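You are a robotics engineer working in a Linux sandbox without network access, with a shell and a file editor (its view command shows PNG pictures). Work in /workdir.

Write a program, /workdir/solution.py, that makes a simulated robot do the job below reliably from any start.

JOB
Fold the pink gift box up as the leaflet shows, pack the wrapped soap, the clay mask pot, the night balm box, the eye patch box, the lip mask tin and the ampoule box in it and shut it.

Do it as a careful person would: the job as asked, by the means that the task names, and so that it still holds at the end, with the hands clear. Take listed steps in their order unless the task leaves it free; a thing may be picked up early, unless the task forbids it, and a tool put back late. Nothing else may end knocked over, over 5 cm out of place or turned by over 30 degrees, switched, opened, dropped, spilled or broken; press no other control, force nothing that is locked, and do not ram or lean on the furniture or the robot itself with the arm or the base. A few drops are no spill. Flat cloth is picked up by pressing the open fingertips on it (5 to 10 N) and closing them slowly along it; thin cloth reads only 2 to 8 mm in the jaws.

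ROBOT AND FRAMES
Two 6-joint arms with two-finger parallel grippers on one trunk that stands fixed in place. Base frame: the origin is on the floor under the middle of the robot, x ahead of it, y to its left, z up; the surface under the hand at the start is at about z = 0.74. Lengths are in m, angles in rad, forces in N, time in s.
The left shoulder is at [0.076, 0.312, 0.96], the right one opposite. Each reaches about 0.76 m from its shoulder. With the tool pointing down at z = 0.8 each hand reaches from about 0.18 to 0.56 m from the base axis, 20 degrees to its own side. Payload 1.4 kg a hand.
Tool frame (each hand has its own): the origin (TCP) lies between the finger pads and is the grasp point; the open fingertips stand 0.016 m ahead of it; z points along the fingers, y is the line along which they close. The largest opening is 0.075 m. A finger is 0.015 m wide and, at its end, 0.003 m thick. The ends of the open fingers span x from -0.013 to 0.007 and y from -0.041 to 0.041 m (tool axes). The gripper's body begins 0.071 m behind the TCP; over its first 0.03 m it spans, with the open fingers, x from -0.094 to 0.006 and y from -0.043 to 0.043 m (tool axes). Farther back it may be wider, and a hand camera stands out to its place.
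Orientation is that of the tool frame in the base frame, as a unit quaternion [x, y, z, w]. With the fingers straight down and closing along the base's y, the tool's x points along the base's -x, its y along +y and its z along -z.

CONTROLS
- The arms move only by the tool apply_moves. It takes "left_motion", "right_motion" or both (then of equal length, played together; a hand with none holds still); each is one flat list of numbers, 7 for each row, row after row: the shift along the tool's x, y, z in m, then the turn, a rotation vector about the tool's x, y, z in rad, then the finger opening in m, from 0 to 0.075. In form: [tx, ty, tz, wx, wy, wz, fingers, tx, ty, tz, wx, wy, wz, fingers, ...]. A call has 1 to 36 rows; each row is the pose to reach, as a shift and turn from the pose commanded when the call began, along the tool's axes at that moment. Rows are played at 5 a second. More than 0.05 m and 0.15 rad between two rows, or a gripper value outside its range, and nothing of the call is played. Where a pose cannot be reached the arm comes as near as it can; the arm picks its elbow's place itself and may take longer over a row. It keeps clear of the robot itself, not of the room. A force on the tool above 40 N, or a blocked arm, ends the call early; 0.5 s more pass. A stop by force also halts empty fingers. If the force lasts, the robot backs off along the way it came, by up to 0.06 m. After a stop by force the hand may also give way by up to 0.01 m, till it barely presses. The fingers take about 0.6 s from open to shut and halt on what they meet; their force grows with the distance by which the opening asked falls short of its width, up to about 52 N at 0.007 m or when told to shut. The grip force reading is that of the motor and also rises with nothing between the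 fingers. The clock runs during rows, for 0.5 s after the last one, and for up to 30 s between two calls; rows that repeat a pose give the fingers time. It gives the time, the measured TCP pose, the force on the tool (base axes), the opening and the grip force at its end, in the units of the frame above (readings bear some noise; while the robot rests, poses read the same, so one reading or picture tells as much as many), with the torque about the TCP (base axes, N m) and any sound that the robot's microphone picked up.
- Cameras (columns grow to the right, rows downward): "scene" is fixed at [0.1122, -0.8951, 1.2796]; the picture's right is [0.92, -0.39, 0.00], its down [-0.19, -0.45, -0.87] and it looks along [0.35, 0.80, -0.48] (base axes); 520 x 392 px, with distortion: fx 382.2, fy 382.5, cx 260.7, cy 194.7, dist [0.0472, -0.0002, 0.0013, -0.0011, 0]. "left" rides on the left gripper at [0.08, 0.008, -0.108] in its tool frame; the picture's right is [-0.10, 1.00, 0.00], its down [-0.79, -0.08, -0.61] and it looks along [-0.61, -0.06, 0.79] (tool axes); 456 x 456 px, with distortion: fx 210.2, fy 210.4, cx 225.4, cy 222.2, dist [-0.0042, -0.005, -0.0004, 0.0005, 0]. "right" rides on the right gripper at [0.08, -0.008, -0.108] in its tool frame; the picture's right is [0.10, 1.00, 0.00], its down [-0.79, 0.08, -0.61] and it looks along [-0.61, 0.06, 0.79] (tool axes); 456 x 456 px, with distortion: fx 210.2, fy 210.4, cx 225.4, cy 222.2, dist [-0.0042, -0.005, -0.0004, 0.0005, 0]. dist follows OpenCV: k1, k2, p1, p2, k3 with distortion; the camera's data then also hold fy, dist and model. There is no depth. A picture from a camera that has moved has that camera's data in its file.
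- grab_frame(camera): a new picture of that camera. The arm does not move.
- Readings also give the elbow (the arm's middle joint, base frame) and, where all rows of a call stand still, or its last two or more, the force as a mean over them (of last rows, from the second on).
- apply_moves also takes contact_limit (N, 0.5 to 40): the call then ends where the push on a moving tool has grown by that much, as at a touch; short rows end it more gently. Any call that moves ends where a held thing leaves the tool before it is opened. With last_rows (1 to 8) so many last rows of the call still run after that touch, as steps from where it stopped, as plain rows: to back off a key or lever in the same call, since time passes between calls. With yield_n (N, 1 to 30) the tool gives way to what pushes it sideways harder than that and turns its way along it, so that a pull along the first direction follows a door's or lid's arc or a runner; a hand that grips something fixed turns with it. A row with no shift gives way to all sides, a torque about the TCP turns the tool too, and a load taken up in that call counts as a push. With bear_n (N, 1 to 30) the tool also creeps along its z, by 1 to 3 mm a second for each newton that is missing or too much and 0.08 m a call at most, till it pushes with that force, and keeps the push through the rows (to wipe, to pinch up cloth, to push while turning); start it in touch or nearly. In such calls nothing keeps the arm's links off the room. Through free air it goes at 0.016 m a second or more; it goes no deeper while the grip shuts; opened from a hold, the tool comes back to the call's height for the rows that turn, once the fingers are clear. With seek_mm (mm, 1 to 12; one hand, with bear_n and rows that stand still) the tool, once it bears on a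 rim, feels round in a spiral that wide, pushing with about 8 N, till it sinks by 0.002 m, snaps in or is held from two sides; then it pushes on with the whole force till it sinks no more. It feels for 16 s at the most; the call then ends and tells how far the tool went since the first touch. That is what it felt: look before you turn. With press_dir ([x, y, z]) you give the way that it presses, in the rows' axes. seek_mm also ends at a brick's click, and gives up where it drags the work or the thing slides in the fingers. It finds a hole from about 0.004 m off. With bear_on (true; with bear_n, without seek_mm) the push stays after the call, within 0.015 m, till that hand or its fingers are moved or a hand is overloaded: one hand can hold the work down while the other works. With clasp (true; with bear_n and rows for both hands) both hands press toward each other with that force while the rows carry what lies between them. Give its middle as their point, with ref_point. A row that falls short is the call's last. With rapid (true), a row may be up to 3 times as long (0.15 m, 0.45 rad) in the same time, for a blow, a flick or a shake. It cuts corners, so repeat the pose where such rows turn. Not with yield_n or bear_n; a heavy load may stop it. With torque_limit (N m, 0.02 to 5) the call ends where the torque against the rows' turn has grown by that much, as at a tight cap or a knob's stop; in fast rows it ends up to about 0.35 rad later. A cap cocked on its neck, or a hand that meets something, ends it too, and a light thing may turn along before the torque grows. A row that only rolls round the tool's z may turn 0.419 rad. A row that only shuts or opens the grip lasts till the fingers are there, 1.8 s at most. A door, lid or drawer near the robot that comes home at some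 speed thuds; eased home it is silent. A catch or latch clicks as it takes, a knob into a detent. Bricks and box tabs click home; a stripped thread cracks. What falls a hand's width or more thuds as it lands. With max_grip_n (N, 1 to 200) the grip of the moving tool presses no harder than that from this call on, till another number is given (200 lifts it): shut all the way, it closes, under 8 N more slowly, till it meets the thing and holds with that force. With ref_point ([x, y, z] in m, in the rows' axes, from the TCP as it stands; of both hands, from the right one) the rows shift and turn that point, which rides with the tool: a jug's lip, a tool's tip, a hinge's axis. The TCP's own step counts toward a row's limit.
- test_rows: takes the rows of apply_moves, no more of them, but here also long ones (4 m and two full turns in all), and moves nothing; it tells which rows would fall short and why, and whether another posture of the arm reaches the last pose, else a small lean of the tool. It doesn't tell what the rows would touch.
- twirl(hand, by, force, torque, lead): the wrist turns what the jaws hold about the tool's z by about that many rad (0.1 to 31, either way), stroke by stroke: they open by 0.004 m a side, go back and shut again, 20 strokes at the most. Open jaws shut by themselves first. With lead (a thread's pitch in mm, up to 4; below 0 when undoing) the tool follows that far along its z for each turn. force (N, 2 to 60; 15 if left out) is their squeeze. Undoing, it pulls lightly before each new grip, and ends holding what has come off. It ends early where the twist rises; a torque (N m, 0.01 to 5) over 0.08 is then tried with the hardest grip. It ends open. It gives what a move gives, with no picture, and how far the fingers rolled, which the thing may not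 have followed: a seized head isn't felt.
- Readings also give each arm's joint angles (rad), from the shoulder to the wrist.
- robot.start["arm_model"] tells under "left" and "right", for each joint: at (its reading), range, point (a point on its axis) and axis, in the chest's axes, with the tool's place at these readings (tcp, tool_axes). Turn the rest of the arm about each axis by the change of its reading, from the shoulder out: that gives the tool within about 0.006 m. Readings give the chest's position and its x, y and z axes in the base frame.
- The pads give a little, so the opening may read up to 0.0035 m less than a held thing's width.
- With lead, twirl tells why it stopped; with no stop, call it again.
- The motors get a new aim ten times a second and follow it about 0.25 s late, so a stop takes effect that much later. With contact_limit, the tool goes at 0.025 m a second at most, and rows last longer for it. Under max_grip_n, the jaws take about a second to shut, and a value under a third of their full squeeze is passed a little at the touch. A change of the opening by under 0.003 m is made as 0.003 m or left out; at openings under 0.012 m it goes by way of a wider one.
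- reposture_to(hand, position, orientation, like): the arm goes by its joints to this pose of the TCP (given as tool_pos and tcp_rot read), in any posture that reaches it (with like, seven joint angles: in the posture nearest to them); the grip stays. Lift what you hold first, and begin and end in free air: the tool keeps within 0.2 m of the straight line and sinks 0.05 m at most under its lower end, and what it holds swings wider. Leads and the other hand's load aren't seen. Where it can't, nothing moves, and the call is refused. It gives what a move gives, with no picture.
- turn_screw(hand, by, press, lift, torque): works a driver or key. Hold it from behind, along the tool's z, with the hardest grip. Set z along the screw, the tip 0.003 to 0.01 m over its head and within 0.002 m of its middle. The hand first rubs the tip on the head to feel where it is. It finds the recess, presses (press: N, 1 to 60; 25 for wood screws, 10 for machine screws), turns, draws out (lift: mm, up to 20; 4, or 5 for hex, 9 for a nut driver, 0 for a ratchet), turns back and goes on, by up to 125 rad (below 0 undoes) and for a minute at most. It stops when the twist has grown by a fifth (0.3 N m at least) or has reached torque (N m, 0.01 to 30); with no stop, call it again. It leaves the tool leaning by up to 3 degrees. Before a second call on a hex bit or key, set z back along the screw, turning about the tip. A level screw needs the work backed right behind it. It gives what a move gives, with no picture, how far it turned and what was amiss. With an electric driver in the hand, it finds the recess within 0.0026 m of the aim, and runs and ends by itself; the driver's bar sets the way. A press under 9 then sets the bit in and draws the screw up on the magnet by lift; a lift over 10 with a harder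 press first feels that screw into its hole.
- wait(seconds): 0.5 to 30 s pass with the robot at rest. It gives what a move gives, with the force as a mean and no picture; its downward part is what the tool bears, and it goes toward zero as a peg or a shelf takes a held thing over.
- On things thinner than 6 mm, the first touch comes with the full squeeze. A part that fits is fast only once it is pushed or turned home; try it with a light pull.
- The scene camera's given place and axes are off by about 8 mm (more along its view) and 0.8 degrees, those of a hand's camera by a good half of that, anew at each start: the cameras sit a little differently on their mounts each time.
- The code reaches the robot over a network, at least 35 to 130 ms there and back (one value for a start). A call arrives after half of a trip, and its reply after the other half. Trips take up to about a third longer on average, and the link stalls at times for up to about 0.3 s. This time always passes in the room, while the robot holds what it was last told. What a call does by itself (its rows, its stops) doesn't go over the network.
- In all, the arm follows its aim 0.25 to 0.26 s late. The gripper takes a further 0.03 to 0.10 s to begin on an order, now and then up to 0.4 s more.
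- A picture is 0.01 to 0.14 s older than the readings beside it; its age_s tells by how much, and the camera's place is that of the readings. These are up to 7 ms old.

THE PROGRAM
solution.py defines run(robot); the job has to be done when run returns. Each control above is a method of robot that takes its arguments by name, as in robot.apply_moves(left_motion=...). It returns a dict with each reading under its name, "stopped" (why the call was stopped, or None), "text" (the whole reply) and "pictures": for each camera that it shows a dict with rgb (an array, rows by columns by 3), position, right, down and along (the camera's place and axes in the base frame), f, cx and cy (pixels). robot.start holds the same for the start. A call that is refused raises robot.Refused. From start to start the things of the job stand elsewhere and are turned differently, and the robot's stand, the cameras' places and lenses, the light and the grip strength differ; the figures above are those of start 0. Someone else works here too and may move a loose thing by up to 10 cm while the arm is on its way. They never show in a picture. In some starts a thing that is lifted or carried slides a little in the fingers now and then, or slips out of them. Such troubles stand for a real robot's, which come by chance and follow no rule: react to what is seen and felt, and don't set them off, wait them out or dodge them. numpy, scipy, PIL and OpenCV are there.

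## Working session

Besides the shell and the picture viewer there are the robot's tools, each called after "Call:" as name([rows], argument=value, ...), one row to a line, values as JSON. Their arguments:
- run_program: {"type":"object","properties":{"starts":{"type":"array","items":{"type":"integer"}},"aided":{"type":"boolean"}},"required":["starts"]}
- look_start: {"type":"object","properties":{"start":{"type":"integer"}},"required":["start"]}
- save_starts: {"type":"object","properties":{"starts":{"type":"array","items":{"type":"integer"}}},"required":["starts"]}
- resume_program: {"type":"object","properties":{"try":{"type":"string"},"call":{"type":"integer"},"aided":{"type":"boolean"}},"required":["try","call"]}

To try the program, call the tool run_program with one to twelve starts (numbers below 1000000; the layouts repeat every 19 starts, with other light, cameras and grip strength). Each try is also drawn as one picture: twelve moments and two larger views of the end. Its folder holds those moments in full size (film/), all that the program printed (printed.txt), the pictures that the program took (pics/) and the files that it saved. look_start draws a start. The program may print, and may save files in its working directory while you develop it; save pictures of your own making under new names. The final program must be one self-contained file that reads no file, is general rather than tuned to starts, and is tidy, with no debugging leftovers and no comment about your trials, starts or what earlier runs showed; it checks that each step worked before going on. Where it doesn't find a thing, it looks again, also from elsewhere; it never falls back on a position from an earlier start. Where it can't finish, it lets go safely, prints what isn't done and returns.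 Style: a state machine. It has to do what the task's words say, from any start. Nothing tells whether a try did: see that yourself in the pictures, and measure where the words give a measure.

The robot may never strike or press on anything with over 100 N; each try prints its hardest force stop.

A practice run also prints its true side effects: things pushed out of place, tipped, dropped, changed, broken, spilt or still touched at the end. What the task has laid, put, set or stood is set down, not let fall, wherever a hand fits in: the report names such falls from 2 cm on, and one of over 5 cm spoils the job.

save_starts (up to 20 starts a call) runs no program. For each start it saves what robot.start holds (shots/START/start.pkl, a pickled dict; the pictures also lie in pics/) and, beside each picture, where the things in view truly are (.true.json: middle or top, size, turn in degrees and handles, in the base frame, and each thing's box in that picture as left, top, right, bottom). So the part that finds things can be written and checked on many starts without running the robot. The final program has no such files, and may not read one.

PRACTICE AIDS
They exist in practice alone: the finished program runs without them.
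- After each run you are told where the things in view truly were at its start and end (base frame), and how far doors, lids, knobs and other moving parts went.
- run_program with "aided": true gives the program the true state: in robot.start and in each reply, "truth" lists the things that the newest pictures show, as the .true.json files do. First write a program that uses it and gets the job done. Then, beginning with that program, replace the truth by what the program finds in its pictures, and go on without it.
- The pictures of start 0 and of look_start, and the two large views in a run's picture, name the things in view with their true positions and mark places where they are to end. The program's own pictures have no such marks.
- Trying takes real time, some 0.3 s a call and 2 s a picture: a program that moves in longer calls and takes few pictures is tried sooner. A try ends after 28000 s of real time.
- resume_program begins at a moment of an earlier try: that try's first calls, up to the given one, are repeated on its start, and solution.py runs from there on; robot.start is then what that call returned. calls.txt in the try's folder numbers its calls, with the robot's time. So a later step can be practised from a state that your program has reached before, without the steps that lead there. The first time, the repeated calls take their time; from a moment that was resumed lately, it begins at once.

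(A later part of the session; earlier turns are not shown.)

Call:
run_program(starts=[39,44,49,53,54,55,56,57,58,59,61,65], aided=true)

```text
start 39: the program ran to its end; ended at 1734 s after 1087 calls; force stops 0; side effects: none; picture: runs/080_start39/film.png
truly, at the start (base frame, m): pink gift box middle [0.417, -0.141, 0.741], turned -180.0 degrees; wrapped soap middle [0.556, 0.212, 0.755], turned -93.0 degrees; pink gift box inside top [0.417, -0.143, 0.742], turned -180.0 degrees; clay mask pot middle [0.559, 0.123, 0.755], turned -76.0 degrees; night balm box middle [0.639, 0.125, 0.755], turned -94.0 degrees; eye patch box middle [0.476, 0.209, 0.754], turned -84.0 degrees; lip mask tin middle [0.479, 0.12, 0.753], turned -97.0 degrees; ampoule box middle [0.636, 0.215, 0.753], turned -85.0 degrees; pink gift box right front ear middle [0.294, -0.041, 0.741], turned to -0.0 degrees (shut 90.0, open 0.0); pink gift box right side middle [0.295, -0.142, 0.741], turned to -0.0 degrees (shut 90.0, open 0.0); pink gift box front wall middle [0.416, -0.041, 0.741], turned to -0.0 degrees (shut 90.0, open 0.0); pink gift box wall top middle [0.416, -0.012, 0.741], turned to -0.0 degrees (shut 90.0, open 0.0); pink gift box inner wall middle [0.416, 0.016, 0.741], turned to -0.0 degrees (shut 90.0, open 0.0); pink gift box right back ear middle [0.296, -0.242, 0.741], turned to 0.0 degrees (shut 90.0, open 0.0); pink gift box back wall middle [0.418, -0.242, 0.741], turned to -0.0 degrees (shut 90.0, open 0.0); goods tray middle [0.558, 0.167, 0.747], turned -88.0 degrees
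truly, at the end (base frame, m): pink gift box middle [0.453, -0.07, 0.741], turned 161.0 degrees; wrapped soap middle [0.392, -0.079, 0.753], turned -110.0 degrees; clay mask pot middle [0.415, -0.022, 0.753], turned -124.0 degrees; night balm box middle [0.518, -0.058, 0.753], turned -110.0 degrees; lip mask tin middle [0.463, -0.042, 0.751], turned -86.0 degrees; pink gift box right back ear middle [0.365, -0.116, 0.766], turned to 89.6 degrees (shut 90.0, open 0.0); pink gift box back wall middle [0.429, -0.141, 0.767], turned to 89.0 degrees (shut 90.0, open 0.0); pink gift box lid middle [0.452, -0.074, 0.79], turned to 93.5 degrees (shut 90.0, open 0.0); goods tray middle [0.539, 0.205, 0.747], turned -103.0 degrees; pink gift box right lid wing middle [0.368, -0.042, 0.77], turned to 96.2 degrees (shut 90.0, open 0.0); pink gift box right side middle [0.363, -0.038, 0.767], turned to 90.7 degrees (shut 90.0, open 0.0); pink gift box left side middle [0.544, -0.101, 0.767], turned to 89.4 degrees (shut 90.0, open 0.0)
truly, parts that move: pink gift box right front ear turns from 90 (shut) to 0 (open) degrees: -0 at the start, -43.3 to 144.5 on the way, 89.6 at the end; pink gift box right side turns from 90 (shut) to 0 (open) degrees: -0 at the start, -0 to 157.8 on the way, 90.7 at the end; pink gift box front wall turns from 90 (shut) to 0 (open) degrees: -0 at the start, -2 to 90.6 on the way, 89.5 at the end; pink gift box wall top turns from 90 (shut) to 0 (open) degrees: -0 at the start, -1.7 to 89.8 on the way, 87.9 at the end; pink gift box inner wall turns from 90 (shut) to 0 (open) degrees: -0 at the start, -0 to 156.5 on the way, 91.3 at the end; pink gift box right back ear turns from 90 (shut) to 0 (open) degrees: 0 at the start, -43.8 to 172 on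 the way, 89.6 at the end; pink gift box back wall turns from 90 (shut) to 0 (open) degrees: -0 at the start, -2.1 to 90.5 on the way, 89 at the end; pink gift box left side turns from 90 (shut) to 0 (open) degrees: 0 at the start, 0 to 153.7 on the way, 89.4 at the end

start 44: the program ran to its end; ended at 1626 s after 980 calls; force stops 0; side effects: none; picture: runs/080_start44/film.png
truly, at the start (base frame, m): pink gift box middle [0.356, -0.243, 0.741], turned -179.0 degrees; wrapped soap middle [0.463, 0.184, 0.755], turned -93.0 degrees; pink gift box inside top [0.356, -0.244, 0.742], turned -179.0 degrees; clay mask pot middle [0.465, 0.095, 0.755], turned -76.0 degrees; night balm box middle [0.545, 0.097, 0.755], turned -94.0 degrees; eye patch box middle [0.383, 0.182, 0.754], turned -84.0 degrees; lip mask tin middle [0.385, 0.092, 0.753], turned -97.0 degrees; ampoule box middle [0.543, 0.187, 0.753], turned -85.0 degrees; pink gift box right front ear middle [0.233, -0.143, 0.741], turned to -0.0 degrees (shut 90.0, open 0.0); pink gift box inner wall middle [0.355, -0.086, 0.741], turned to -0.0 degrees (shut 90.0, open 0.0); pink gift box wall top middle [0.355, -0.114, 0.741], turned to -0.0 degrees (shut 90.0, open 0.0); pink gift box front wall middle [0.355, -0.142, 0.741], turned to -0.0 degrees (shut 90.0, open 0.0); pink gift box right side middle [0.234, -0.244, 0.741], turned to 0.0 degrees (shut 90.0, open 0.0); goods tray middle [0.464, 0.14, 0.747], turned -88.0 degrees; pink gift box left front ear middle [0.477, -0.14, 0.741], turned to -0.0 degrees (shut 90.0, open 0.0); pink gift box right back ear middle [0.236, -0.344, 0.741], turned to 0.0 degrees (shut 90.0, open 0.0)
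truly, at the end (base frame, m): pink gift box right back ear middle [0.252, -0.171, 0.767], turned to 89.5 degrees (shut 90.0, open 0.0); pink gift box back wall middle [0.321, -0.167, 0.767], turned to 87.8 degrees (shut 90.0, open 0.0); pink gift box lid middle [0.314, -0.097, 0.79], turned to 94.5 degrees (shut 90.0, open 0.0); pink gift box right lid wing middle [0.224, -0.104, 0.77], turned to 96.9 degrees (shut 90.0, open 0.0); pink gift box right side middle [0.217, -0.102, 0.767], turned to 89.6 degrees (shut 90.0, open 0.0); pink gift box left side middle [0.408, -0.082, 0.767], turned to 91.5 degrees (shut 90.0, open 0.0); goods tray middle [0.464, 0.14, 0.747], turned -88.0 degrees; pink gift box wall top middle [0.305, -0.02, 0.793], turned to 91.4 degrees (shut 90.0, open 0.0); pink gift box lid flap middle [0.306, -0.026, 0.765], turned to 85.4 degrees (shut 90.0, open 0.0); pink gift box inner wall middle [0.306, -0.022, 0.767], turned to 87.8 degrees (shut 90.0, open 0.0); pink gift box front wall middle [0.305, -0.017, 0.767], turned to 89.5 degrees (shut 90.0, open 0.0); gift box leaflet middle [0.657, -0.226, 0.873], turned -89.0 degrees
truly, parts that move: pink gift box right front ear turns from 90 (shut) to 0 (open) degrees: -0 at the start, -37.2 to 145.6 on the way, 89.6 at the end; pink gift box inner wall turns from 90 (shut) to 0 (open) degrees: -0 at the start, -0 to 156.5 on the way, 87.8 at the end; pink gift box wall top turns from 90 (shut) to 0 (open) degrees: -0 at the start, -2 to 93.3 on the way, 91.4 at the end; pink gift box front wall turns from 90 (shut) to 0 (open) degrees: -0 at the start, -1 to 90.6 on the way, 89.5 at the end; pink gift box right side turns from 90 (shut) to 0 (open) degrees: 0 at the start, 0 to 156.2 on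 the way, 89.6 at the end; pink gift box left front ear turns from 90 (shut) to 0 (open) degrees: -0 at the start, -14.9 to 145.2 on the way, 89.6 at the end; pink gift box right back ear turns from 90 (shut) to 0 (open) degrees: 0 at the start, -37.6 to 172 on the way, 89.5 at the end; pink gift box back wall turns from 90 (shut) to 0 (open) degrees: -0 at the start, -1.6 to 90.5 on the way, 87.8 at the end

start 49: the program ran to its end; ended at 1398 s after 861 calls; force stops 0; side effects: none; picture: runs/080_start49/film.png
truly, at the start (base frame, m): pink gift box middle [0.401, -0.216, 0.741], turned -167.0 degrees; wrapped soap middle [0.509, 0.158, 0.755], turned -96.0 degrees; pink gift box inside top [0.401, -0.217, 0.742], turned -167.0 degrees; clay mask pot middle [0.508, 0.068, 0.755], turned -79.0 degrees; night balm box middle [0.588, 0.067, 0.755], turned -97.0 degrees; eye patch box middle [0.429, 0.159, 0.754], turned -87.0 degrees; lip mask tin middle [0.428, 0.069, 0.753], turned -100.0 degrees; ampoule box middle [0.589, 0.157, 0.753], turned -88.0 degrees; pink gift box right front ear middle [0.26, -0.144, 0.741], turned to -0.0 degrees (shut 90.0, open 0.0); pink gift box inner wall middle [0.366, -0.063, 0.741], turned to 0.0 degrees (shut 90.0, open 0.0); pink gift box wall top middle [0.373, -0.09, 0.741], turned to -0.0 degrees (shut 90.0, open 0.0); pink gift box front wall middle [0.379, -0.118, 0.741], turned to -0.0 degrees (shut 90.0, open 0.0); pink gift box right side middle [0.282, -0.243, 0.741], turned to 0.0 degrees (shut 90.0, open 0.0); goods tray middle [0.509, 0.113, 0.747], turned -91.0 degrees; pink gift box left front ear middle [0.497, -0.09, 0.741], turned to -0.0 degrees (shut 90.0, open 0.0);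 pink gift box right back ear middle [0.304, -0.34, 0.741], turned to 0.0 degrees (shut 90.0, open 0.0)
truly, at the end (base frame, m): pink gift box middle [0.354, -0.093, 0.741], turned 177.0 degrees; clay mask pot middle [0.3, -0.063, 0.753], turned -22.0 degrees; night balm box middle [0.413, -0.066, 0.753], turned -93.0 degrees; lip mask tin middle [0.357, -0.063, 0.751], turned 168.0 degrees; pink gift box back wall middle [0.35, -0.168, 0.767], turned to 89.6 degrees (shut 90.0, open 0.0); pink gift box lid middle [0.353, -0.097, 0.79], turned to 92.9 degrees (shut 90.0, open 0.0); pink gift box right lid wing middle [0.263, -0.09, 0.77], turned to 94.0 degrees (shut 90.0, open 0.0); pink gift box right side middle [0.257, -0.088, 0.767], turned to 89.4 degrees (shut 90.0, open 0.0); pink gift box left side middle [0.449, -0.098, 0.767], turned to 91.5 degrees (shut 90.0, open 0.0); pink gift box wall top middle [0.357, -0.02, 0.793], turned to 87.8 degrees (shut 90.0, open 0.0); pink gift box lid flap middle [0.357, -0.026, 0.765], turned to 87.3 degrees (shut 90.0, open 0.0); pink gift box inner wall middle [0.357, -0.023, 0.768], turned to 91.4 degrees (shut 90.0, open 0.0); pink gift box front wall middle [0.357, -0.018, 0.767], turned to 89.5 degrees (shut 90.0, open 0.0); goods tray middle [0.509, 0.113, 0.747], turned -90.0 degrees
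truly, parts that move: pink gift box right front ear turns from 90 (shut) to 0 (open) degrees: -0 at the start, -34.9 to 141.5 on the way, 89.6 at the end; pink gift box inner wall turns from 90 (shut) to 0 (open) degrees: 0 at the start, -0.3 to 156.4 on the way, 91.4 at the end; pink gift box wall top turns from 90 (shut) to 0 (open) degrees: -0 at the start, -1.9 to 89.6 on the way, 87.8 at the end; pink gift box front wall turns from 90 (shut) to 0 (open) degrees: -0 at the start, -1.2 to 90.7 on the way, 89.5 at the end; pink gift box right side turns from 90 (shut) to 0 (open) degrees: 0 at the start, 0 to 155.7 on the way, 89.4 at the end; pink gift box left front ear turns from 90 (shut) to 0 (open) degrees: -0 at the start, -17.8 to 145.6 on the way, 89.6 at the end; pink gift box right back ear turns from 90 (shut) to 0 (open) degrees: 0 at the start, -35.2 to 172 on the way, 89.6 at the end; pink gift box back wall turns from 90 (shut) to 0 (open) degrees: -0 at the start, -0.8 to 90.5 on the way, 89.6 at the end

start 53: the program ran to its end; ended at 1895 s after 1175 calls; force stops 0; side effects: none; picture: runs/080_start53/film.png
truly, at the start (base frame, m): pink gift box middle [0.496, -0.226, 0.741], turned 176.0 degrees; wrapped soap middle [0.625, 0.176, 0.755], turned -103.0 degrees; pink gift box inside top [0.496, -0.227, 0.742], turned 176.0 degrees; clay mask pot middle [0.613, 0.087, 0.755], turned -86.0 degrees; night balm box middle [0.693, 0.076, 0.755], turned -104.0 degrees; eye patch box middle [0.546, 0.187, 0.754], turned -94.0 degrees; lip mask tin middle [0.534, 0.097, 0.753], turned -107.0 degrees; ampoule box middle [0.705, 0.165, 0.753], turned -95.0 degrees; pink gift box right front ear middle [0.382, -0.116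, 0.741], turned to -0.0 degrees (shut 90.0, open 0.0); pink gift box right side middle [0.375, -0.217, 0.741], turned to 0.0 degrees (shut 90.0, open 0.0); pink gift box right back ear middle [0.368, -0.317, 0.741], turned to 0.0 degrees (shut 90.0, open 0.0); pink gift box front wall middle [0.504, -0.125, 0.741], turned to -0.0 degrees (shut 90.0, open 0.0); pink gift box wall top middle [0.506, -0.097, 0.741], turned to -0.0 degrees (shut 90.0, open 0.0); pink gift box inner wall middle [0.508, -0.069, 0.741], turned to -0.0 degrees (shut 90.0, open 0.0); pink gift box back wall middle [0.489, -0.326, 0.741], turned to -0.0 degrees (shut 90.0, open 0.0); pink gift box right lid wing middle [0.369, -0.418, 0.741], turned to 0.0 degrees (shut 90.0, open 0.0)
truly, at the end (base frame, m): pink gift box middle [0.414, -0.067, 0.741], turned -175.0 degrees; pink gift box back wall middle [0.421, -0.142, 0.767], turned to 87.9 degrees (shut 90.0, open 0.0); pink gift box right lid wing middle [0.323, -0.078, 0.77], turned to 94.4 degrees (shut 90.0, open 0.0); pink gift box right side middle [0.319, -0.076, 0.767], turned to 91.5 degrees (shut 90.0, open 0.0); pink gift box lid middle [0.414, -0.072, 0.791], turned to 93.9 degrees (shut 90.0, open 0.0); pink gift box wall top middle [0.407, 0.005, 0.793], turned to 87.3 degrees (shut 90.0, open 0.0); pink gift box front wall middle [0.406, 0.008, 0.767], turned to 89.5 degrees (shut 90.0, open 0.0); pink gift box lid flap middle [0.407, -0.001, 0.766], turned to 86.0 degrees (shut 90.0, open 0.0); pink gift box left side middle [0.508, -0.058, 0.767], turned to 91.5 degrees (shut 90.0, open 0.0); pink gift box inner wall middle [0.407, 0.003, 0.768], turned to 91.9 degrees (shut 90.0, open 0.0)
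truly, parts that move: pink gift box right front ear turns from 90 (shut) to 0 (open) degrees: -0 at the start, -57.6 to 143.8 on the way, 89.6 at the end; pink gift box right side turns from 90 (shut) to 0 (open) degrees: 0 at the start, 0 to 161.8 on the way, 91.5 at the end; pink gift box right back ear turns from 90 (shut) to 0 (open) degrees: 0 at the start, -58 to 172 on the way, 92.3 at the end; pink gift box front wall turns from 90 (shut) to 0 (open) degrees: -0 at the start, -1.8 to 91.3 on the way, 89.5 at the end; pink gift box wall top turns from 90 (shut) to 0 (open) degrees: -0 at the start, -1.9 to 89.2 on the way, 87.3 at the end; pink gift box inner wall turns from 90 (shut) to 0 (open) degrees: -0 at the start, -0.2 to 156.5 on the way, 91.9 at the end; pink gift box back wall turns from 90 (shut) to 0 (open) degrees: -0 at the start, -1.9 to 90.5 on the way, 87.9 at the end; pink gift box right lid wing turns from 90 (shut) to 0 (open) degrees: 0 at the start, 0 to 172 on the way, 94.4 at the end

start 54: the program ran to its end; ended at 1479 s after 949 calls; force stops 0; side effects: none; picture: runs/080_start54/film.png
truly, at the start (base frame, m): pink gift box middle [0.386, -0.267, 0.741], turned 159.0 degrees; wrapped soap middle [0.506, 0.116, 0.755], turned -90.0 degrees; pink gift box inside top [0.386, -0.268, 0.742], turned 159.0 degrees; clay mask pot middle [0.513, 0.026, 0.755], turned -73.0 degrees; night balm box middle [0.593, 0.032, 0.755], turned -91.0 degrees; eye patch box middle [0.426, 0.109, 0.754], turned -81.0 degrees; lip mask tin middle [0.434, 0.019, 0.753], turned -94.0 degrees; ampoule box middle [0.586, 0.122, 0.753], turned -82.0 degrees; pink gift box right front ear middle [0.309, -0.129, 0.741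], turned to -0.0 degrees (shut 90.0, open 0.0); pink gift box right side middle [0.272, -0.223, 0.741], turned to -0.0 degrees (shut 90.0, open 0.0); pink gift box front wall middle [0.422, -0.173, 0.741], turned to -0.0 degrees (shut 90.0, open 0.0); pink gift box wall top middle [0.432, -0.147, 0.741], turned to -0.0 degrees (shut 90.0, open 0.0); pink gift box inner wall middle [0.442, -0.121, 0.741], turned to -0.0 degrees (shut 90.0, open 0.0); pink gift box right back ear middle [0.237, -0.317, 0.741], turned to 0.0 degrees (shut 90.0, open 0.0); pink gift box back wall middle [0.35, -0.361, 0.741], turned to -0.0 degrees (shut 90.0, open 0.0); pink gift box left front ear middle [0.536, -0.216, 0.741], turned to -0.0 degrees (shut 90.0, open 0.0)
truly, at the end (base frame, m): pink gift box middle [0.363, -0.127, 0.741], turned 176.0 degrees; pink gift box right back ear middle [0.29, -0.195, 0.767], turned to 89.5 degrees (shut 90.0, open 0.0); pink gift box back wall middle [0.358, -0.202, 0.767], turned to 87.9 degrees (shut 90.0, open 0.0); pink gift box lid middle [0.362, -0.132, 0.79], turned to 94.5 degrees (shut 90.0, open 0.0); pink gift box right lid wing middle [0.273, -0.124, 0.77], turned to 99.1 degrees (shut 90.0, open 0.0); pink gift box right side middle [0.267, -0.121, 0.767], turned to 89.5 degrees (shut 90.0, open 0.0); pink gift box left side middle [0.458, -0.133, 0.767], turned to 91.4 degrees (shut 90.0, open 0.0); pink gift box wall top middle [0.367, -0.055, 0.793], turned to 88.5 degrees (shut 90.0, open 0.0); pink gift box lid flap middle [0.367, -0.061, 0.765], turned to 85.4 degrees (shut 90.0, open 0.0); pink gift box inner wall middle [0.367, -0.057, 0.768], turned to 90.7 degrees (shut 90.0, open 0.0); pink gift box front wall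 middle [0.367, -0.052, 0.767], turned to 89.5 degrees (shut 90.0, open 0.0); goods tray middle [0.51, 0.071, 0.747], turned -85.0 degrees
truly, parts that move: pink gift box right front ear turns from 90 (shut) to 0 (open) degrees: -0 at the start, -39.3 to 142.9 on the way, 89.6 at the end; pink gift box right side turns from 90 (shut) to 0 (open) degrees: -0 at the start, -0 to 156.8 on the way, 89.5 at the end; pink gift box front wall turns from 90 (shut) to 0 (open) degrees: -0 at the start, -1 to 92.2 on the way, 89.5 at the end; pink gift box wall top turns from 90 (shut) to 0 (open) degrees: -0 at the start, -1.6 to 90.5 on the way, 88.5 at the end; pink gift box inner wall turns from 90 (shut) to 0 (open) degrees: -0 at the start, -0.2 to 156.5 on the way, 90.7 at the end; pink gift box right back ear turns from 90 (shut) to 0 (open) degrees: 0 at the start, -39.7 to 172 on the way, 89.5 at the end; pink gift box back wall turns from 90 (shut) to 0 (open) degrees: -0 at the start, -0.6 to 90.5 on the way, 87.9 at the end; pink gift box left front ear turns from 90 (shut) to 0 (open) degrees: -0 at the start, -31.7 to 142.2 on the way, 89.6 at the end

start 55: the program ran to its end; ended at 2095 s after 1301 calls; force stops 0; side effects: none; picture: runs/080_start55/film.png
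truly, at the start (base frame, m): pink gift box middle [0.413, -0.183, 0.741], turned 180.0 degrees; wrapped soap middle [0.522, 0.223, 0.755], turned -92.0 degrees; pink gift box inside top [0.413, -0.184, 0.742], turned 180.0 degrees; clay mask pot middle [0.528, 0.133, 0.755], turned -75.0 degrees; night balm box middle [0.608, 0.138, 0.755], turned -93.0 degrees; eye patch box middle [0.442, 0.218, 0.754], turned -83.0 degrees; lip mask tin middle [0.448, 0.128, 0.753], turned -96.0 degrees; ampoule box middle [0.602, 0.228, 0.753], turned -84.0 degrees; pink gift box right front ear middle [0.291, -0.081, 0.741], turned to -0.0 degrees (shut 90.0, open 0.0); pink gift box right side middle [0.291, -0.182, 0.741], turned to 0.0 degrees (shut 90.0, open 0.0); pink gift box front wall middle [0.413, -0.082, 0.741], turned to -0.0 degrees (shut 90.0, open 0.0); pink gift box wall top middle [0.413, -0.053, 0.741], turned to -0.0 degrees (shut 90.0, open 0.0); pink gift box inner wall middle [0.413, -0.025, 0.741], turned to 0.0 degrees (shut 90.0, open 0.0); pink gift box right back ear middle [0.291, -0.282, 0.741], turned to 0.0 degrees (shut 90.0, open 0.0); pink gift box back wall middle [0.413, -0.283, 0.741], turned to -0.0 degrees (shut 90.0, open 0.0); pink gift box left front ear middle [0.535, -0.081, 0.741], turned to -0.0 degrees (shut 90.0, open 0.0)
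truly, at the end (base frame, m): pink gift box middle [0.482, -0.014, 0.741], turned -152.0 degrees; wrapped soap middle [0.445, -0.072, 0.753], turned 115.0 degrees; pink gift box inside top [0.482, -0.015, 0.742], turned -152.0 degrees; clay mask pot middle [0.418, -0.015, 0.753], turned -18.0 degrees; night balm box middle [0.528, 0.036, 0.753], turned -65.0 degrees; eye patch box middle [0.544, -0.024, 0.752], turned -64.0 degrees; lip mask tin middle [0.469, 0.011, 0.751], turned -131.0 degrees; ampoule box middle [0.497, -0.043, 0.751], turned -64.0 degrees; pink gift box right lid wing middle [0.481, -0.205, 0.809], turned to 97.3 degrees (shut 90.0, open 0.0); pink gift box lid flap middle [0.586, -0.212, 0.859], turned to 69.2 degrees (shut 90.0, open 0.0); pink gift box right back ear middle [0.456, -0.109, 0.766], turned to 90.9 degrees (shut 90.0, open 0.0); goods tray middle [0.521, 0.193, 0.747], turned -89.0 degrees; pink gift box right side middle [0.398, -0.058, 0.767], turned to 91.5 degrees (shut 90.0, open 0.0); pink gift box lid middle [0.565, -0.173, 0.791], turned to 38.9 degrees (shut 90.0, open 0.0); pink gift box wall top middle [0.448, 0.051, 0.793], turned to 88.1 degrees (shut 90.0, open 0.0); pink gift box front wall middle [0.447, 0.053, 0.767], turned to 89.5 degrees (shut 90.0, open 0.0)
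truly, parts that move: pink gift box right front ear turns from 90 (shut) to 0 (open) degrees: -0 at the start, -38.3 to 142.2 on the way, 89.6 at the end; pink gift box right side turns from 90 (shut) to 0 (open) degrees: 0 at the start, 0 to 156.6 on the way, 91.5 at the end; pink gift box front wall turns from 90 (shut) to 0 (open) degrees: -0 at the start, -1.5 to 91.5 on the way, 89.5 at the end; pink gift box wall top turns from 90 (shut) to 0 (open) degrees: -0 at the start, -0.2 to 89.9 on the way, 88.1 at the end; pink gift box inner wall turns from 90 (shut) to 0 (open) degrees: 0 at the start, -0.2 to 156.4 on the way, 91.1 at the end; pink gift box right back ear turns from 90 (shut) to 0 (open) degrees: 0 at the start, -38.7 to 172 on the way, 90.9 at the end; pink gift box back wall turns from 90 (shut) to 0 (open) degrees: -0 at the start, -0.8 to 90.5 on the way, 3.1 at the end; pink gift box left front ear turns from 90 (shut) to 0 (open) degrees: -0 at the start, -20.6 to 143.4 on the way, 89.6 at the end

start 56: the program ran to its end; ended at 1629 s after 1053 calls; force stops 1, the hardest at 40 N; side effects: none; picture: runs/080_start56/film.png
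truly, at the start (base frame, m): pink gift box middle [0.317, -0.258, 0.741], turned -176.0 degrees; wrapped soap middle [0.478, 0.129, 0.755], turned -105.0 degrees; pink gift box inside top [0.317, -0.26, 0.742], turned -176.0 degrees; clay mask pot middle [0.462, 0.04, 0.755], turned -88.0 degrees; night balm box middle [0.541, 0.027, 0.755], turned -106.0 degrees; eye patch box middle [0.399, 0.143, 0.754], turned -96.0 degrees; lip mask tin middle [0.384, 0.054, 0.753], turned -109.0 degrees; ampoule box middle [0.557, 0.115, 0.753], turned -97.0 degrees; pink gift box inner wall middle [0.307, -0.102, 0.741], turned to -0.0 degrees (shut 90.0, open 0.0); pink gift box wall top middle [0.309, -0.129, 0.741], turned to -0.0 degrees (shut 90.0, open 0.0); pink gift box front wall middle [0.311, -0.158, 0.741], turned to -0.0 degrees (shut 90.0, open 0.0); pink gift box right front ear middle [0.189, -0.165, 0.741], turned to -0.0 degrees (shut 90.0, open 0.0); pink gift box left front ear middle [0.432, -0.149, 0.741], turned to -0.0 degrees (shut 90.0, open 0.0); pink gift box right side middle [0.195, -0.266, 0.741], turned to -0.0 degrees (shut 90.0, open 0.0); pink gift box left side middle [0.439, -0.251, 0.741], turned to 0.0 degrees (shut 90.0, open 0.0); pink gift box back wall middle [0.324, -0.359, 0.741], turned to -0.0 degrees (shut 90.0, open 0.0)
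truly, at the end (base frame, m): pink gift box middle [0.355, -0.1, 0.741], turned 173.0 degrees; pink gift box back wall middle [0.345, -0.174, 0.767], turned to 89.3 degrees (shut 90.0, open 0.0); pink gift box lid middle [0.354, -0.104, 0.79], turned to 93.2 degrees (shut 90.0, open 0.0); pink gift box right lid wing middle [0.266, -0.09, 0.77], turned to 98.0 degrees (shut 90.0, open 0.0); pink gift box right side middle [0.259, -0.088, 0.767], turned to 89.4 degrees (shut 90.0, open 0.0); pink gift box left side middle [0.449, -0.112, 0.767], turned to 91.4 degrees (shut 90.0, open 0.0); pink gift box wall top middle [0.364, -0.028, 0.793], turned to 88.1 degrees (shut 90.0, open 0.0); pink gift box lid flap middle [0.363, -0.033, 0.765], turned to 86.9 degrees (shut 90.0, open 0.0); pink gift box inner wall middle [0.363, -0.031, 0.768], turned to 91.1 degrees (shut 90.0, open 0.0); pink gift box front wall middle [0.364, -0.025, 0.767], turned to 89.5 degrees (shut 90.0, open 0.0); goods tray middle [0.47, 0.084, 0.747], turned -100.0 degrees
truly, parts that move: pink gift box inner wall turns from 90 (shut) to 0 (open) degrees: -0 at the start, -0.4 to 156.4 on the way, 91.1 at the end; pink gift box wall top turns from 90 (shut) to 0 (open) degrees: -0 at the start, -1.9 to 89.8 on the way, 88.1 at the end; pink gift box front wall turns from 90 (shut) to 0 (open) degrees: -0 at the start, -2.2 to 90.5 on the way, 89.5 at the end; pink gift box right front ear turns from 90 (shut) to 0 (open) degrees: -0 at the start, -39.3 to 143.2 on the way, 89.6 at the end; pink gift box left front ear turns from 90 (shut) to 0 (open) degrees: -0 at the start, -26.6 to 147.4 on the way, 89.6 at the end; pink gift box right side turns from 90 (shut) to 0 (open) degrees: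 -0 at the start, -0 to 156.8 on the way, 89.4 at the end; pink gift box left side turns from 90 (shut) to 0 (open) degrees: 0 at the start, 0 to 152.4 on the way, 91.4 at the end; pink gift box back wall turns from 90 (shut) to 0 (open) degrees: -0 at the start, -2.3 to 90.5 on the way, 89.3 at the end

start 57: the program ran to its end; ended at 1459 s after 947 calls; force stops 0; side effects: none; picture: runs/080_start57/film.png
truly, at the start (base frame, m): pink gift box middle [0.423, -0.202, 0.741], turned -176.0 degrees; wrapped soap middle [0.517, 0.177, 0.755], turned -103.0 degrees; pink gift box inside top [0.423, -0.203, 0.742], turned -176.0 degrees; clay mask pot middle [0.505, 0.088, 0.755], turned -86.0 degrees; night balm box middle [0.585, 0.077, 0.755], turned -104.0 degrees; eye patch box middle [0.438, 0.188, 0.754], turned -94.0 degrees; lip mask tin middle [0.426, 0.099, 0.753], turned -107.0 degrees; ampoule box middle [0.597, 0.166, 0.753], turned -95.0 degrees; pink gift box right front ear middle [0.294, -0.11, 0.741], turned to -0.0 degrees (shut 90.0, open 0.0); pink gift box right side middle [0.301, -0.211, 0.741], turned to 0.0 degrees (shut 90.0, open 0.0); pink gift box wall top middle [0.414, -0.073, 0.741], turned to -0.0 degrees (shut 90.0, open 0.0); pink gift box inner wall middle [0.411, -0.045, 0.741], turned to -0.0 degrees (shut 90.0, open 0.0); pink gift box front wall middle [0.416, -0.101, 0.741], turned to -0.0 degrees (shut 90.0, open 0.0); goods tray middle [0.511, 0.132, 0.747], turned -98.0 degrees; pink gift box right back ear middle [0.309, -0.31, 0.741], turned to 0.0 degrees (shut 90.0, open 0.0); pink gift box left front ear middle [0.537, -0.092, 0.741], turned to -0.0 degrees (shut 90.0, open 0.0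)
truly, at the end (base frame, m): pink gift box right back ear middle [0.294, -0.183, 0.766], turned to 90.0 degrees (shut 90.0, open 0.0); pink gift box back wall middle [0.36, -0.165, 0.767], turned to 87.8 degrees (shut 90.0, open 0.0); pink gift box right lid wing middle [0.251, -0.124, 0.77], turned to 95.1 degrees (shut 90.0, open 0.0); pink gift box right side middle [0.245, -0.123, 0.767], turned to 91.2 degrees (shut 90.0, open 0.0); pink gift box lid middle [0.338, -0.098, 0.79], turned to 94.5 degrees (shut 90.0, open 0.0); pink gift box wall top middle [0.314, -0.024, 0.793], turned to 88.3 degrees (shut 90.0, open 0.0); pink gift box lid flap middle [0.316, -0.03, 0.765], turned to 85.4 degrees (shut 90.0, open 0.0); pink gift box inner wall middle [0.315, -0.027, 0.768], turned to 90.9 degrees (shut 90.0, open 0.0); pink gift box left side middle [0.427, -0.064, 0.767], turned to 91.2 degrees (shut 90.0, open 0.0); pink gift box front wall middle [0.313, -0.022, 0.767], turned to 89.5 degrees (shut 90.0, open 0.0); goods tray middle [0.511, 0.132, 0.747], turned -98.0 degrees
truly, parts that move: pink gift box right front ear turns from 90 (shut) to 0 (open) degrees: -0 at the start, -34.1 to 144 on the way, 89.6 at the end; pink gift box right side turns from 90 (shut) to 0 (open) degrees: 0 at the start, 0 to 155.4 on the way, 91.2 at the end; pink gift box wall top turns from 90 (shut) to 0 (open) degrees: -0 at the start, -2 to 90 on the way, 88.3 at the end; pink gift box inner wall turns from 90 (shut) to 0 (open) degrees: -0 at the start, -0.1 to 156.4 on the way, 90.9 at the end; pink gift box front wall turns from 90 (shut) to 0 (open) degrees: -0 at the start, -1.4 to 91.2 on the way, 89.5 at the end; pink gift box right back ear turns from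 90 (shut) to 0 (open) degrees: 0 at the start, -34.5 to 172 on the way, 90 at the end; pink gift box left front ear turns from 90 (shut) to 0 (open) degrees: -0 at the start, -31.1 to 146.1 on the way, 89.6 at the end; pink gift box back wall turns from 90 (shut) to 0 (open) degrees: -0 at the start, -0.8 to 90.5 on the way, 87.8 at the end

start 58: the program ran to its end; ended at 1516 s after 974 calls; force stops 0; side effects: none; picture: runs/080_start58/film.png
truly, at the start (base frame, m): pink gift box middle [0.417, -0.141, 0.741], turned -180.0 degrees; wrapped soap middle [0.556, 0.212, 0.755], turned -93.0 degrees; pink gift box inside top [0.417, -0.143, 0.742], turned -180.0 degrees; clay mask pot middle [0.559, 0.123, 0.755], turned -76.0 degrees; night balm box middle [0.639, 0.125, 0.755], turned -94.0 degrees; eye patch box middle [0.476, 0.209, 0.754], turned -84.0 degrees; lip mask tin middle [0.479, 0.12, 0.753], turned -97.0 degrees; ampoule box middle [0.636, 0.215, 0.753], turned -85.0 degrees; pink gift box right front ear middle [0.294, -0.041, 0.741], turned to -0.0 degrees (shut 90.0, open 0.0); pink gift box right side middle [0.295, -0.142, 0.741], turned to -0.0 degrees (shut 90.0, open 0.0); pink gift box front wall middle [0.416, -0.041, 0.741], turned to -0.0 degrees (shut 90.0, open 0.0); pink gift box wall top middle [0.416, -0.012, 0.741], turned to -0.0 degrees (shut 90.0, open 0.0); pink gift box inner wall middle [0.416, 0.016, 0.741], turned to -0.0 degrees (shut 90.0, open 0.0); pink gift box right back ear middle [0.296, -0.242, 0.741], turned to 0.0 degrees (shut 90.0, open 0.0); goods tray middle [0.558, 0.167, 0.747], turned -88.0 degrees; pink gift box back wall middle [0.418, -0.242, 0.741], turned to -0.0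 degrees (shut 90.0, open 0.0)
truly, at the end (base frame, m): pink gift box middle [0.375, -0.096, 0.741], turned 174.0 degrees; clay mask pot middle [0.327, -0.064, 0.753], turned 172.0 degrees; night balm box middle [0.439, -0.074, 0.753], turned -96.0 degrees; lip mask tin middle [0.38, -0.067, 0.751], turned 3.0 degrees; pink gift box back wall middle [0.367, -0.171, 0.767], turned to 87.8 degrees (shut 90.0, open 0.0); pink gift box lid middle [0.374, -0.102, 0.79], turned to 94.6 degrees (shut 90.0, open 0.0); pink gift box right lid wing middle [0.284, -0.089, 0.77], turned to 93.7 degrees (shut 90.0, open 0.0); pink gift box right side middle [0.28, -0.086, 0.767], turned to 91.1 degrees (shut 90.0, open 0.0); pink gift box left side middle [0.47, -0.107, 0.767], turned to 91.5 degrees (shut 90.0, open 0.0); pink gift box wall top middle [0.383, -0.024, 0.793], turned to 86.8 degrees (shut 90.0, open 0.0); pink gift box lid flap middle [0.382, -0.031, 0.765], turned to 85.2 degrees (shut 90.0, open 0.0); pink gift box inner wall middle [0.383, -0.027, 0.768], turned to 92.4 degrees (shut 90.0, open 0.0); pink gift box front wall middle [0.383, -0.022, 0.767], turned to 89.5 degrees (shut 90.0, open 0.0); goods tray middle [0.558, 0.168, 0.747], turned -88.0 degrees
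truly, parts that move: pink gift box right front ear turns from 90 (shut) to 0 (open) degrees: -0 at the start, -73 to 143.6 on the way, 89.6 at the end; pink gift box right side turns from 90 (shut) to 0 (open) degrees: -0 at the start, -0 to 165.5 on the way, 91.1 at the end; pink gift box front wall turns from 90 (shut) to 0 (open) degrees: -0 at the start, -1.8 to 91.1 on the way, 89.5 at the end; pink gift box wall top turns from 90 (shut) to 0 (open) degrees: -0 at the start, -1.8 to 89.1 on the way, 86.8 at the end; pink gift box inner wall turns from 90 (shut) to 0 (open) degrees: -0 at the start, -0 to 156.4 on the way, 92.4 at the end; pink gift box right back ear turns from 90 (shut) to 0 (open) degrees: 0 at the start, -74 to 172 on the way, 89.6 at the end; pink gift box back wall turns from 90 (shut) to 0 (open) degrees: -0 at the start, -0.7 to 90.5 on the way, 87.8 at the end; pink gift box left side turns from 90 (shut) to 0 (open) degrees: 0 at the start, 0 to 156 on the way, 91.5 at the end

start 59: the program ran to its end; ended at 1931 s after 1220 calls; force stops 0; side effects: none; picture: runs/080_start59/film.png
truly, at the start (base frame, m): pink gift box middle [0.385, -0.135, 0.741], turned 151.0 degrees; wrapped soap middle [0.51, 0.266, 0.755], turned -89.0 degrees; pink gift box inside top [0.384, -0.136, 0.742], turned 151.0 degrees; clay mask pot middle [0.519, 0.176, 0.755], turned -72.0 degrees; night balm box middle [0.598, 0.184, 0.755], turned -90.0 degrees; eye patch box middle [0.43, 0.258, 0.754], turned -80.0 degrees; lip mask tin middle [0.439, 0.168, 0.753], turned -93.0 degrees; ampoule box middle [0.59, 0.274, 0.753], turned -81.0 degrees; pink gift box right side middle [0.278, -0.076, 0.741], turned to 0.0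 degrees (shut 90.0, open 0.0); pink gift box right front ear middle [0.327, 0.013, 0.741], turned to -0.0 degrees (shut 90.0, open 0.0); pink gift box right back ear middle [0.23, -0.164, 0.741], turned to 0.0 degrees (shut 90.0, open 0.0); pink gift box front wall middle [0.433, -0.047, 0.741], turned to -0.0 degrees (shut 90.0, open 0.0); pink gift box wall top middle [0.447, -0.022, 0.741], turned to -0.0 degrees (shut 90.0, open 0.0); pink gift box back wall middle [0.336, -0.223, 0.741], turned to -0.0 degrees (shut 90.0, open 0.0); pink gift box inner wall middle [0.46, 0.003, 0.741], turned to -0.0 degrees (shut 90.0, open 0.0); pink gift box right lid wing middle [0.189, -0.257, 0.741], turned to 0.0 degrees (shut 90.0, open 0.0)
truly, at the end (base frame, m): pink gift box middle [0.419, 0.022, 0.741], turned 165.0 degrees; goods tray middle [0.514, 0.221, 0.747], turned -84.0 degrees; pink gift box wall top middle [0.438, 0.092, 0.793], turned to 87.9 degrees (shut 90.0, open 0.0); pink gift box front wall middle [0.439, 0.095, 0.767], turned to 89.5 degrees (shut 90.0, open 0.0); pink gift box right side middle [0.326, 0.048, 0.767], turned to 89.6 degrees (shut 90.0, open 0.0); pink gift box inner wall middle [0.437, 0.09, 0.768], turned to 91.3 degrees (shut 90.0, open 0.0); pink gift box right lid wing middle [0.331, 0.044, 0.77], turned to 94.0 degrees (shut 90.0, open 0.0); pink gift box lid flap middle [0.437, 0.086, 0.766], turned to 85.7 degrees (shut 90.0, open 0.0); pink gift box back wall middle [0.399, -0.051, 0.767], turned to 87.9 degrees (shut 90.0, open 0.0); pink gift box lid middle [0.418, 0.017, 0.79], turned to 94.2 degrees (shut 90.0, open 0.0)
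truly, parts that move: pink gift box right side turns from 90 (shut) to 0 (open) degrees: 0 at the start, 0 to 161.7 on the way, 89.6 at the end; pink gift box right front ear turns from 90 (shut) to 0 (open) degrees: -0 at the start, -57.7 to 142.6 on the way, 89.6 at the end; pink gift box right back ear turns from 90 (shut) to 0 (open) degrees: 0 at the start, -58.1 to 172 on the way, 91.3 at the end; pink gift box front wall turns from 90 (shut) to 0 (open) degrees: -0 at the start, -1.5 to 91.6 on the way, 89.5 at the end; pink gift box wall top turns from 90 (shut) to 0 (open) degrees: -0 at the start, -2 to 89.8 on the way, 87.9 at the end; pink gift box back wall turns from 90 (shut) to 0 (open) degrees: -0 at the start, -1.2 to 90.5 on the way, 87.9 at the end; pink gift box inner wall turns from 90 (shut) to 0 (open) degrees: -0 at the start, -0.5 to 156.5 on the way, 91.3 at the end; pink gift box right lid wing turns from 90 (shut) to 0 (open) degrees: 0 at the start, 0 to 172 on the way, 94 at the end

start 61: the program ran to its end; ended at 1707 s after 1097 calls; force stops 2, the hardest at 48 N; side effects: none; picture: runs/080_start61/film.png
truly, at the start (base frame, m): pink gift box middle [0.374, -0.272, 0.741], turned 165.0 degrees; wrapped soap middle [0.525, 0.121, 0.755], turned -101.0 degrees; pink gift box inside top [0.374, -0.273, 0.742], turned 165.0 degrees; clay mask pot middle [0.515, 0.032, 0.755], turned -84.0 degrees; night balm box middle [0.595, 0.023, 0.755], turned -102.0 degrees; eye patch box middle [0.445, 0.13, 0.754], turned -92.0 degrees; lip mask tin middle [0.436, 0.04, 0.753], turned -105.0 degrees; ampoule box middle [0.604, 0.112, 0.753], turned -93.0 degrees; pink gift box right front ear middle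 [0.284, -0.142, 0.741], turned to -0.0 degrees (shut 90.0, open 0.0); pink gift box right side middle [0.257, -0.239, 0.741], turned to -0.0 degrees (shut 90.0, open 0.0); pink gift box front wall middle [0.401, -0.175, 0.741], turned to -0.0 degrees (shut 90.0, open 0.0); pink gift box wall top middle [0.409, -0.147, 0.741], turned to -0.0 degrees (shut 90.0, open 0.0); pink gift box inner wall middle [0.416, -0.12, 0.741], turned to -0.0 degrees (shut 90.0, open 0.0); pink gift box right back ear middle [0.231, -0.336, 0.741], turned to 0.0 degrees (shut 90.0, open 0.0); pink gift box back wall middle [0.348, -0.369, 0.741], turned to -0.0 degrees (shut 90.0, open 0.0); pink gift box left front ear middle [0.519, -0.206, 0.741], turned to -0.0 degrees (shut 90.0, open 0.0)
truly, at the end (base frame, m): pink gift box middle [0.396, -0.12, 0.741], turned 166.0 degrees; pink gift box back wall middle [0.378, -0.194, 0.767], turned to 87.9 degrees (shut 90.0, open 0.0); pink gift box lid middle [0.395, -0.126, 0.791], turned to 94.0 degrees (shut 90.0, open 0.0); pink gift box right lid wing middle [0.309, -0.102, 0.771], turned to 98.9 degrees (shut 90.0, open 0.0); pink gift box right side middle [0.303, -0.098, 0.767], turned to 90.4 degrees (shut 90.0, open 0.0); pink gift box wall top middle [0.414, -0.05, 0.793], turned to 87.3 degrees (shut 90.0, open 0.0); pink gift box lid flap middle [0.412, -0.056, 0.766], turned to 85.9 degrees (shut 90.0, open 0.0); pink gift box inner wall middle [0.413, -0.053, 0.768], turned to 91.9 degrees (shut 90.0, open 0.0); pink gift box front wall middle [0.414, -0.048, 0.767], turned to 89.5 degrees (shut 90.0, open 0.0); goods tray middle [0.52, 0.076, 0.747], turned -96.0 degrees
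truly, parts that move: pink gift box right front ear turns from 90 (shut) to 0 (open) degrees: -0 at the start, -39.9 to 141.6 on the way, 89.6 at the end; pink gift box right side turns from 90 (shut) to 0 (open) degrees: -0 at the start, -0 to 156.9 on the way, 90.4 at the end; pink gift box front wall turns from 90 (shut) to 0 (open) degrees: -0 at the start, -1.6 to 91.1 on the way, 89.5 at the end; pink gift box wall top turns from 90 (shut) to 0 (open) degrees: -0 at the start, -2 to 88.9 on the way, 87.3 at the end; pink gift box inner wall turns from 90 (shut) to 0 (open) degrees: -0 at the start, -0.3 to 156.4 on the way, 91.9 at the end; pink gift box right back ear turns from 90 (shut) to 0 (open) degrees: 0 at the start, -40.3 to 172 on the way, 90.7 at the end; pink gift box back wall turns from 90 (shut) to 0 (open) degrees: -0 at the start, -2.1 to 90.5 on the way, 87.9 at the end; pink gift box left front ear turns from 90 (shut) to 0 (open) degrees: -0 at the start, -36.8 to 145.5 on the way, 89.6 at the end

start 65: the program ran to its end; ended at 1618 s after 1027 calls; force stops 0; side effects: none; picture: runs/080_start65/film.png
truly, at the start (base frame, m): pink gift box middle [0.49, -0.119, 0.741], turned 157.0 degrees; wrapped soap middle [0.626, 0.322, 0.755], turned -97.0 degrees; pink gift box inside top [0.49, -0.12, 0.742], turned 157.0 degrees; clay mask pot middle [0.623, 0.233, 0.755], turned -80.0 degrees; night balm box middle [0.703, 0.23, 0.755], turned -98.0 degrees; eye patch box middle [0.546, 0.325, 0.754], turned -88.0 degrees; lip mask tin middle [0.543, 0.235, 0.753], turned -101.0 degrees; ampoule box middle [0.706, 0.32, 0.753], turned -89.0 degrees; pink gift box right side middle [0.378, -0.072, 0.741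], turned to -0.0 degrees (shut 90.0, open 0.0); pink gift box right back ear middle [0.34, -0.164, 0.741], turned to 0.0 degrees (shut 90.0, open 0.0); pink gift box right front ear middle [0.417, 0.022, 0.741], turned to -0.0 degrees (shut 90.0, open 0.0); pink gift box right lid wing middle [0.309, -0.261, 0.741], turned to 0.0 degrees (shut 90.0, open 0.0); pink gift box front wall middle [0.529, -0.026, 0.741], turned to -0.0 degrees (shut 90.0, open 0.0); pink gift box back wall middle [0.452, -0.212, 0.741], turned to -0.0 degrees (shut 90.0, open 0.0); pink gift box wall top middle [0.54, 0.0, 0.741], turned to 0.0 degrees (shut 90.0, open 0.0); pink gift box inner wall middle [0.551, 0.026, 0.741], turned to 0.0 degrees (shut 90.0, open 0.0)
truly, at the end (base frame, m): pink gift box middle [0.473, 0.09, 0.741], turned 173.0 degrees; pink gift box wall top middle [0.482, 0.162, 0.793], turned to 87.9 degrees (shut 90.0, open 0.0); pink gift box right side middle [0.378, 0.102, 0.767], turned to 90.4 degrees (shut 90.0, open 0.0); pink gift box right lid wing middle [0.382, 0.099, 0.77], turned to 94.0 degrees (shut 90.0, open 0.0); pink gift box front wall middle [0.482, 0.164, 0.767], turned to 89.5 degrees (shut 90.0, open 0.0); pink gift box inner wall middle [0.482, 0.159, 0.768], turned to 91.3 degrees (shut 90.0, open 0.0); pink gift box lid flap middle [0.481, 0.156, 0.765], turned to 86.0 degrees (shut 90.0, open 0.0); pink gift box lid middle [0.472, 0.085, 0.79], turned to 94.0 degrees (shut 90.0, open 0.0); goods tray middle [0.625, 0.277, 0.747], turned -92.0 degrees
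truly, parts that move: pink gift box right side turns from 90 (shut) to 0 (open) degrees: -0 at the start, -0 to 157.1 on the way, 90.4 at the end; pink gift box right back ear turns from 90 (shut) to 0 (open) degrees: 0 at the start, -40.6 to 172 on the way, 89.6 at the end; pink gift box right front ear turns from 90 (shut) to 0 (open) degrees: -0 at the start, -40.2 to 144.5 on the way, 89.6 at the end; pink gift box right lid wing turns from 90 (shut) to 0 (open) degrees: 0 at the start, 0 to 172 on the way, 94 at the end; pink gift box front wall turns from 90 (shut) to 0 (open) degrees: -0 at the start, -1.8 to 91.5 on the way, 89.5 at the end; pink gift box back wall turns from 90 (shut) to 0 (open) degrees: -0 at the start, -1.4 to 90.5 on the way, 88.5 at the end; pink gift box wall top turns from 90 (shut) to 0 (open) degrees: 0 at the start, -0.2 to 89.8 on the way, 87.9 at the end; pink gift box inner wall turns from 90 (shut) to 0 (open) degrees: 0 at the start, 0 to 156.5 on the way, 91.3 at the end
```

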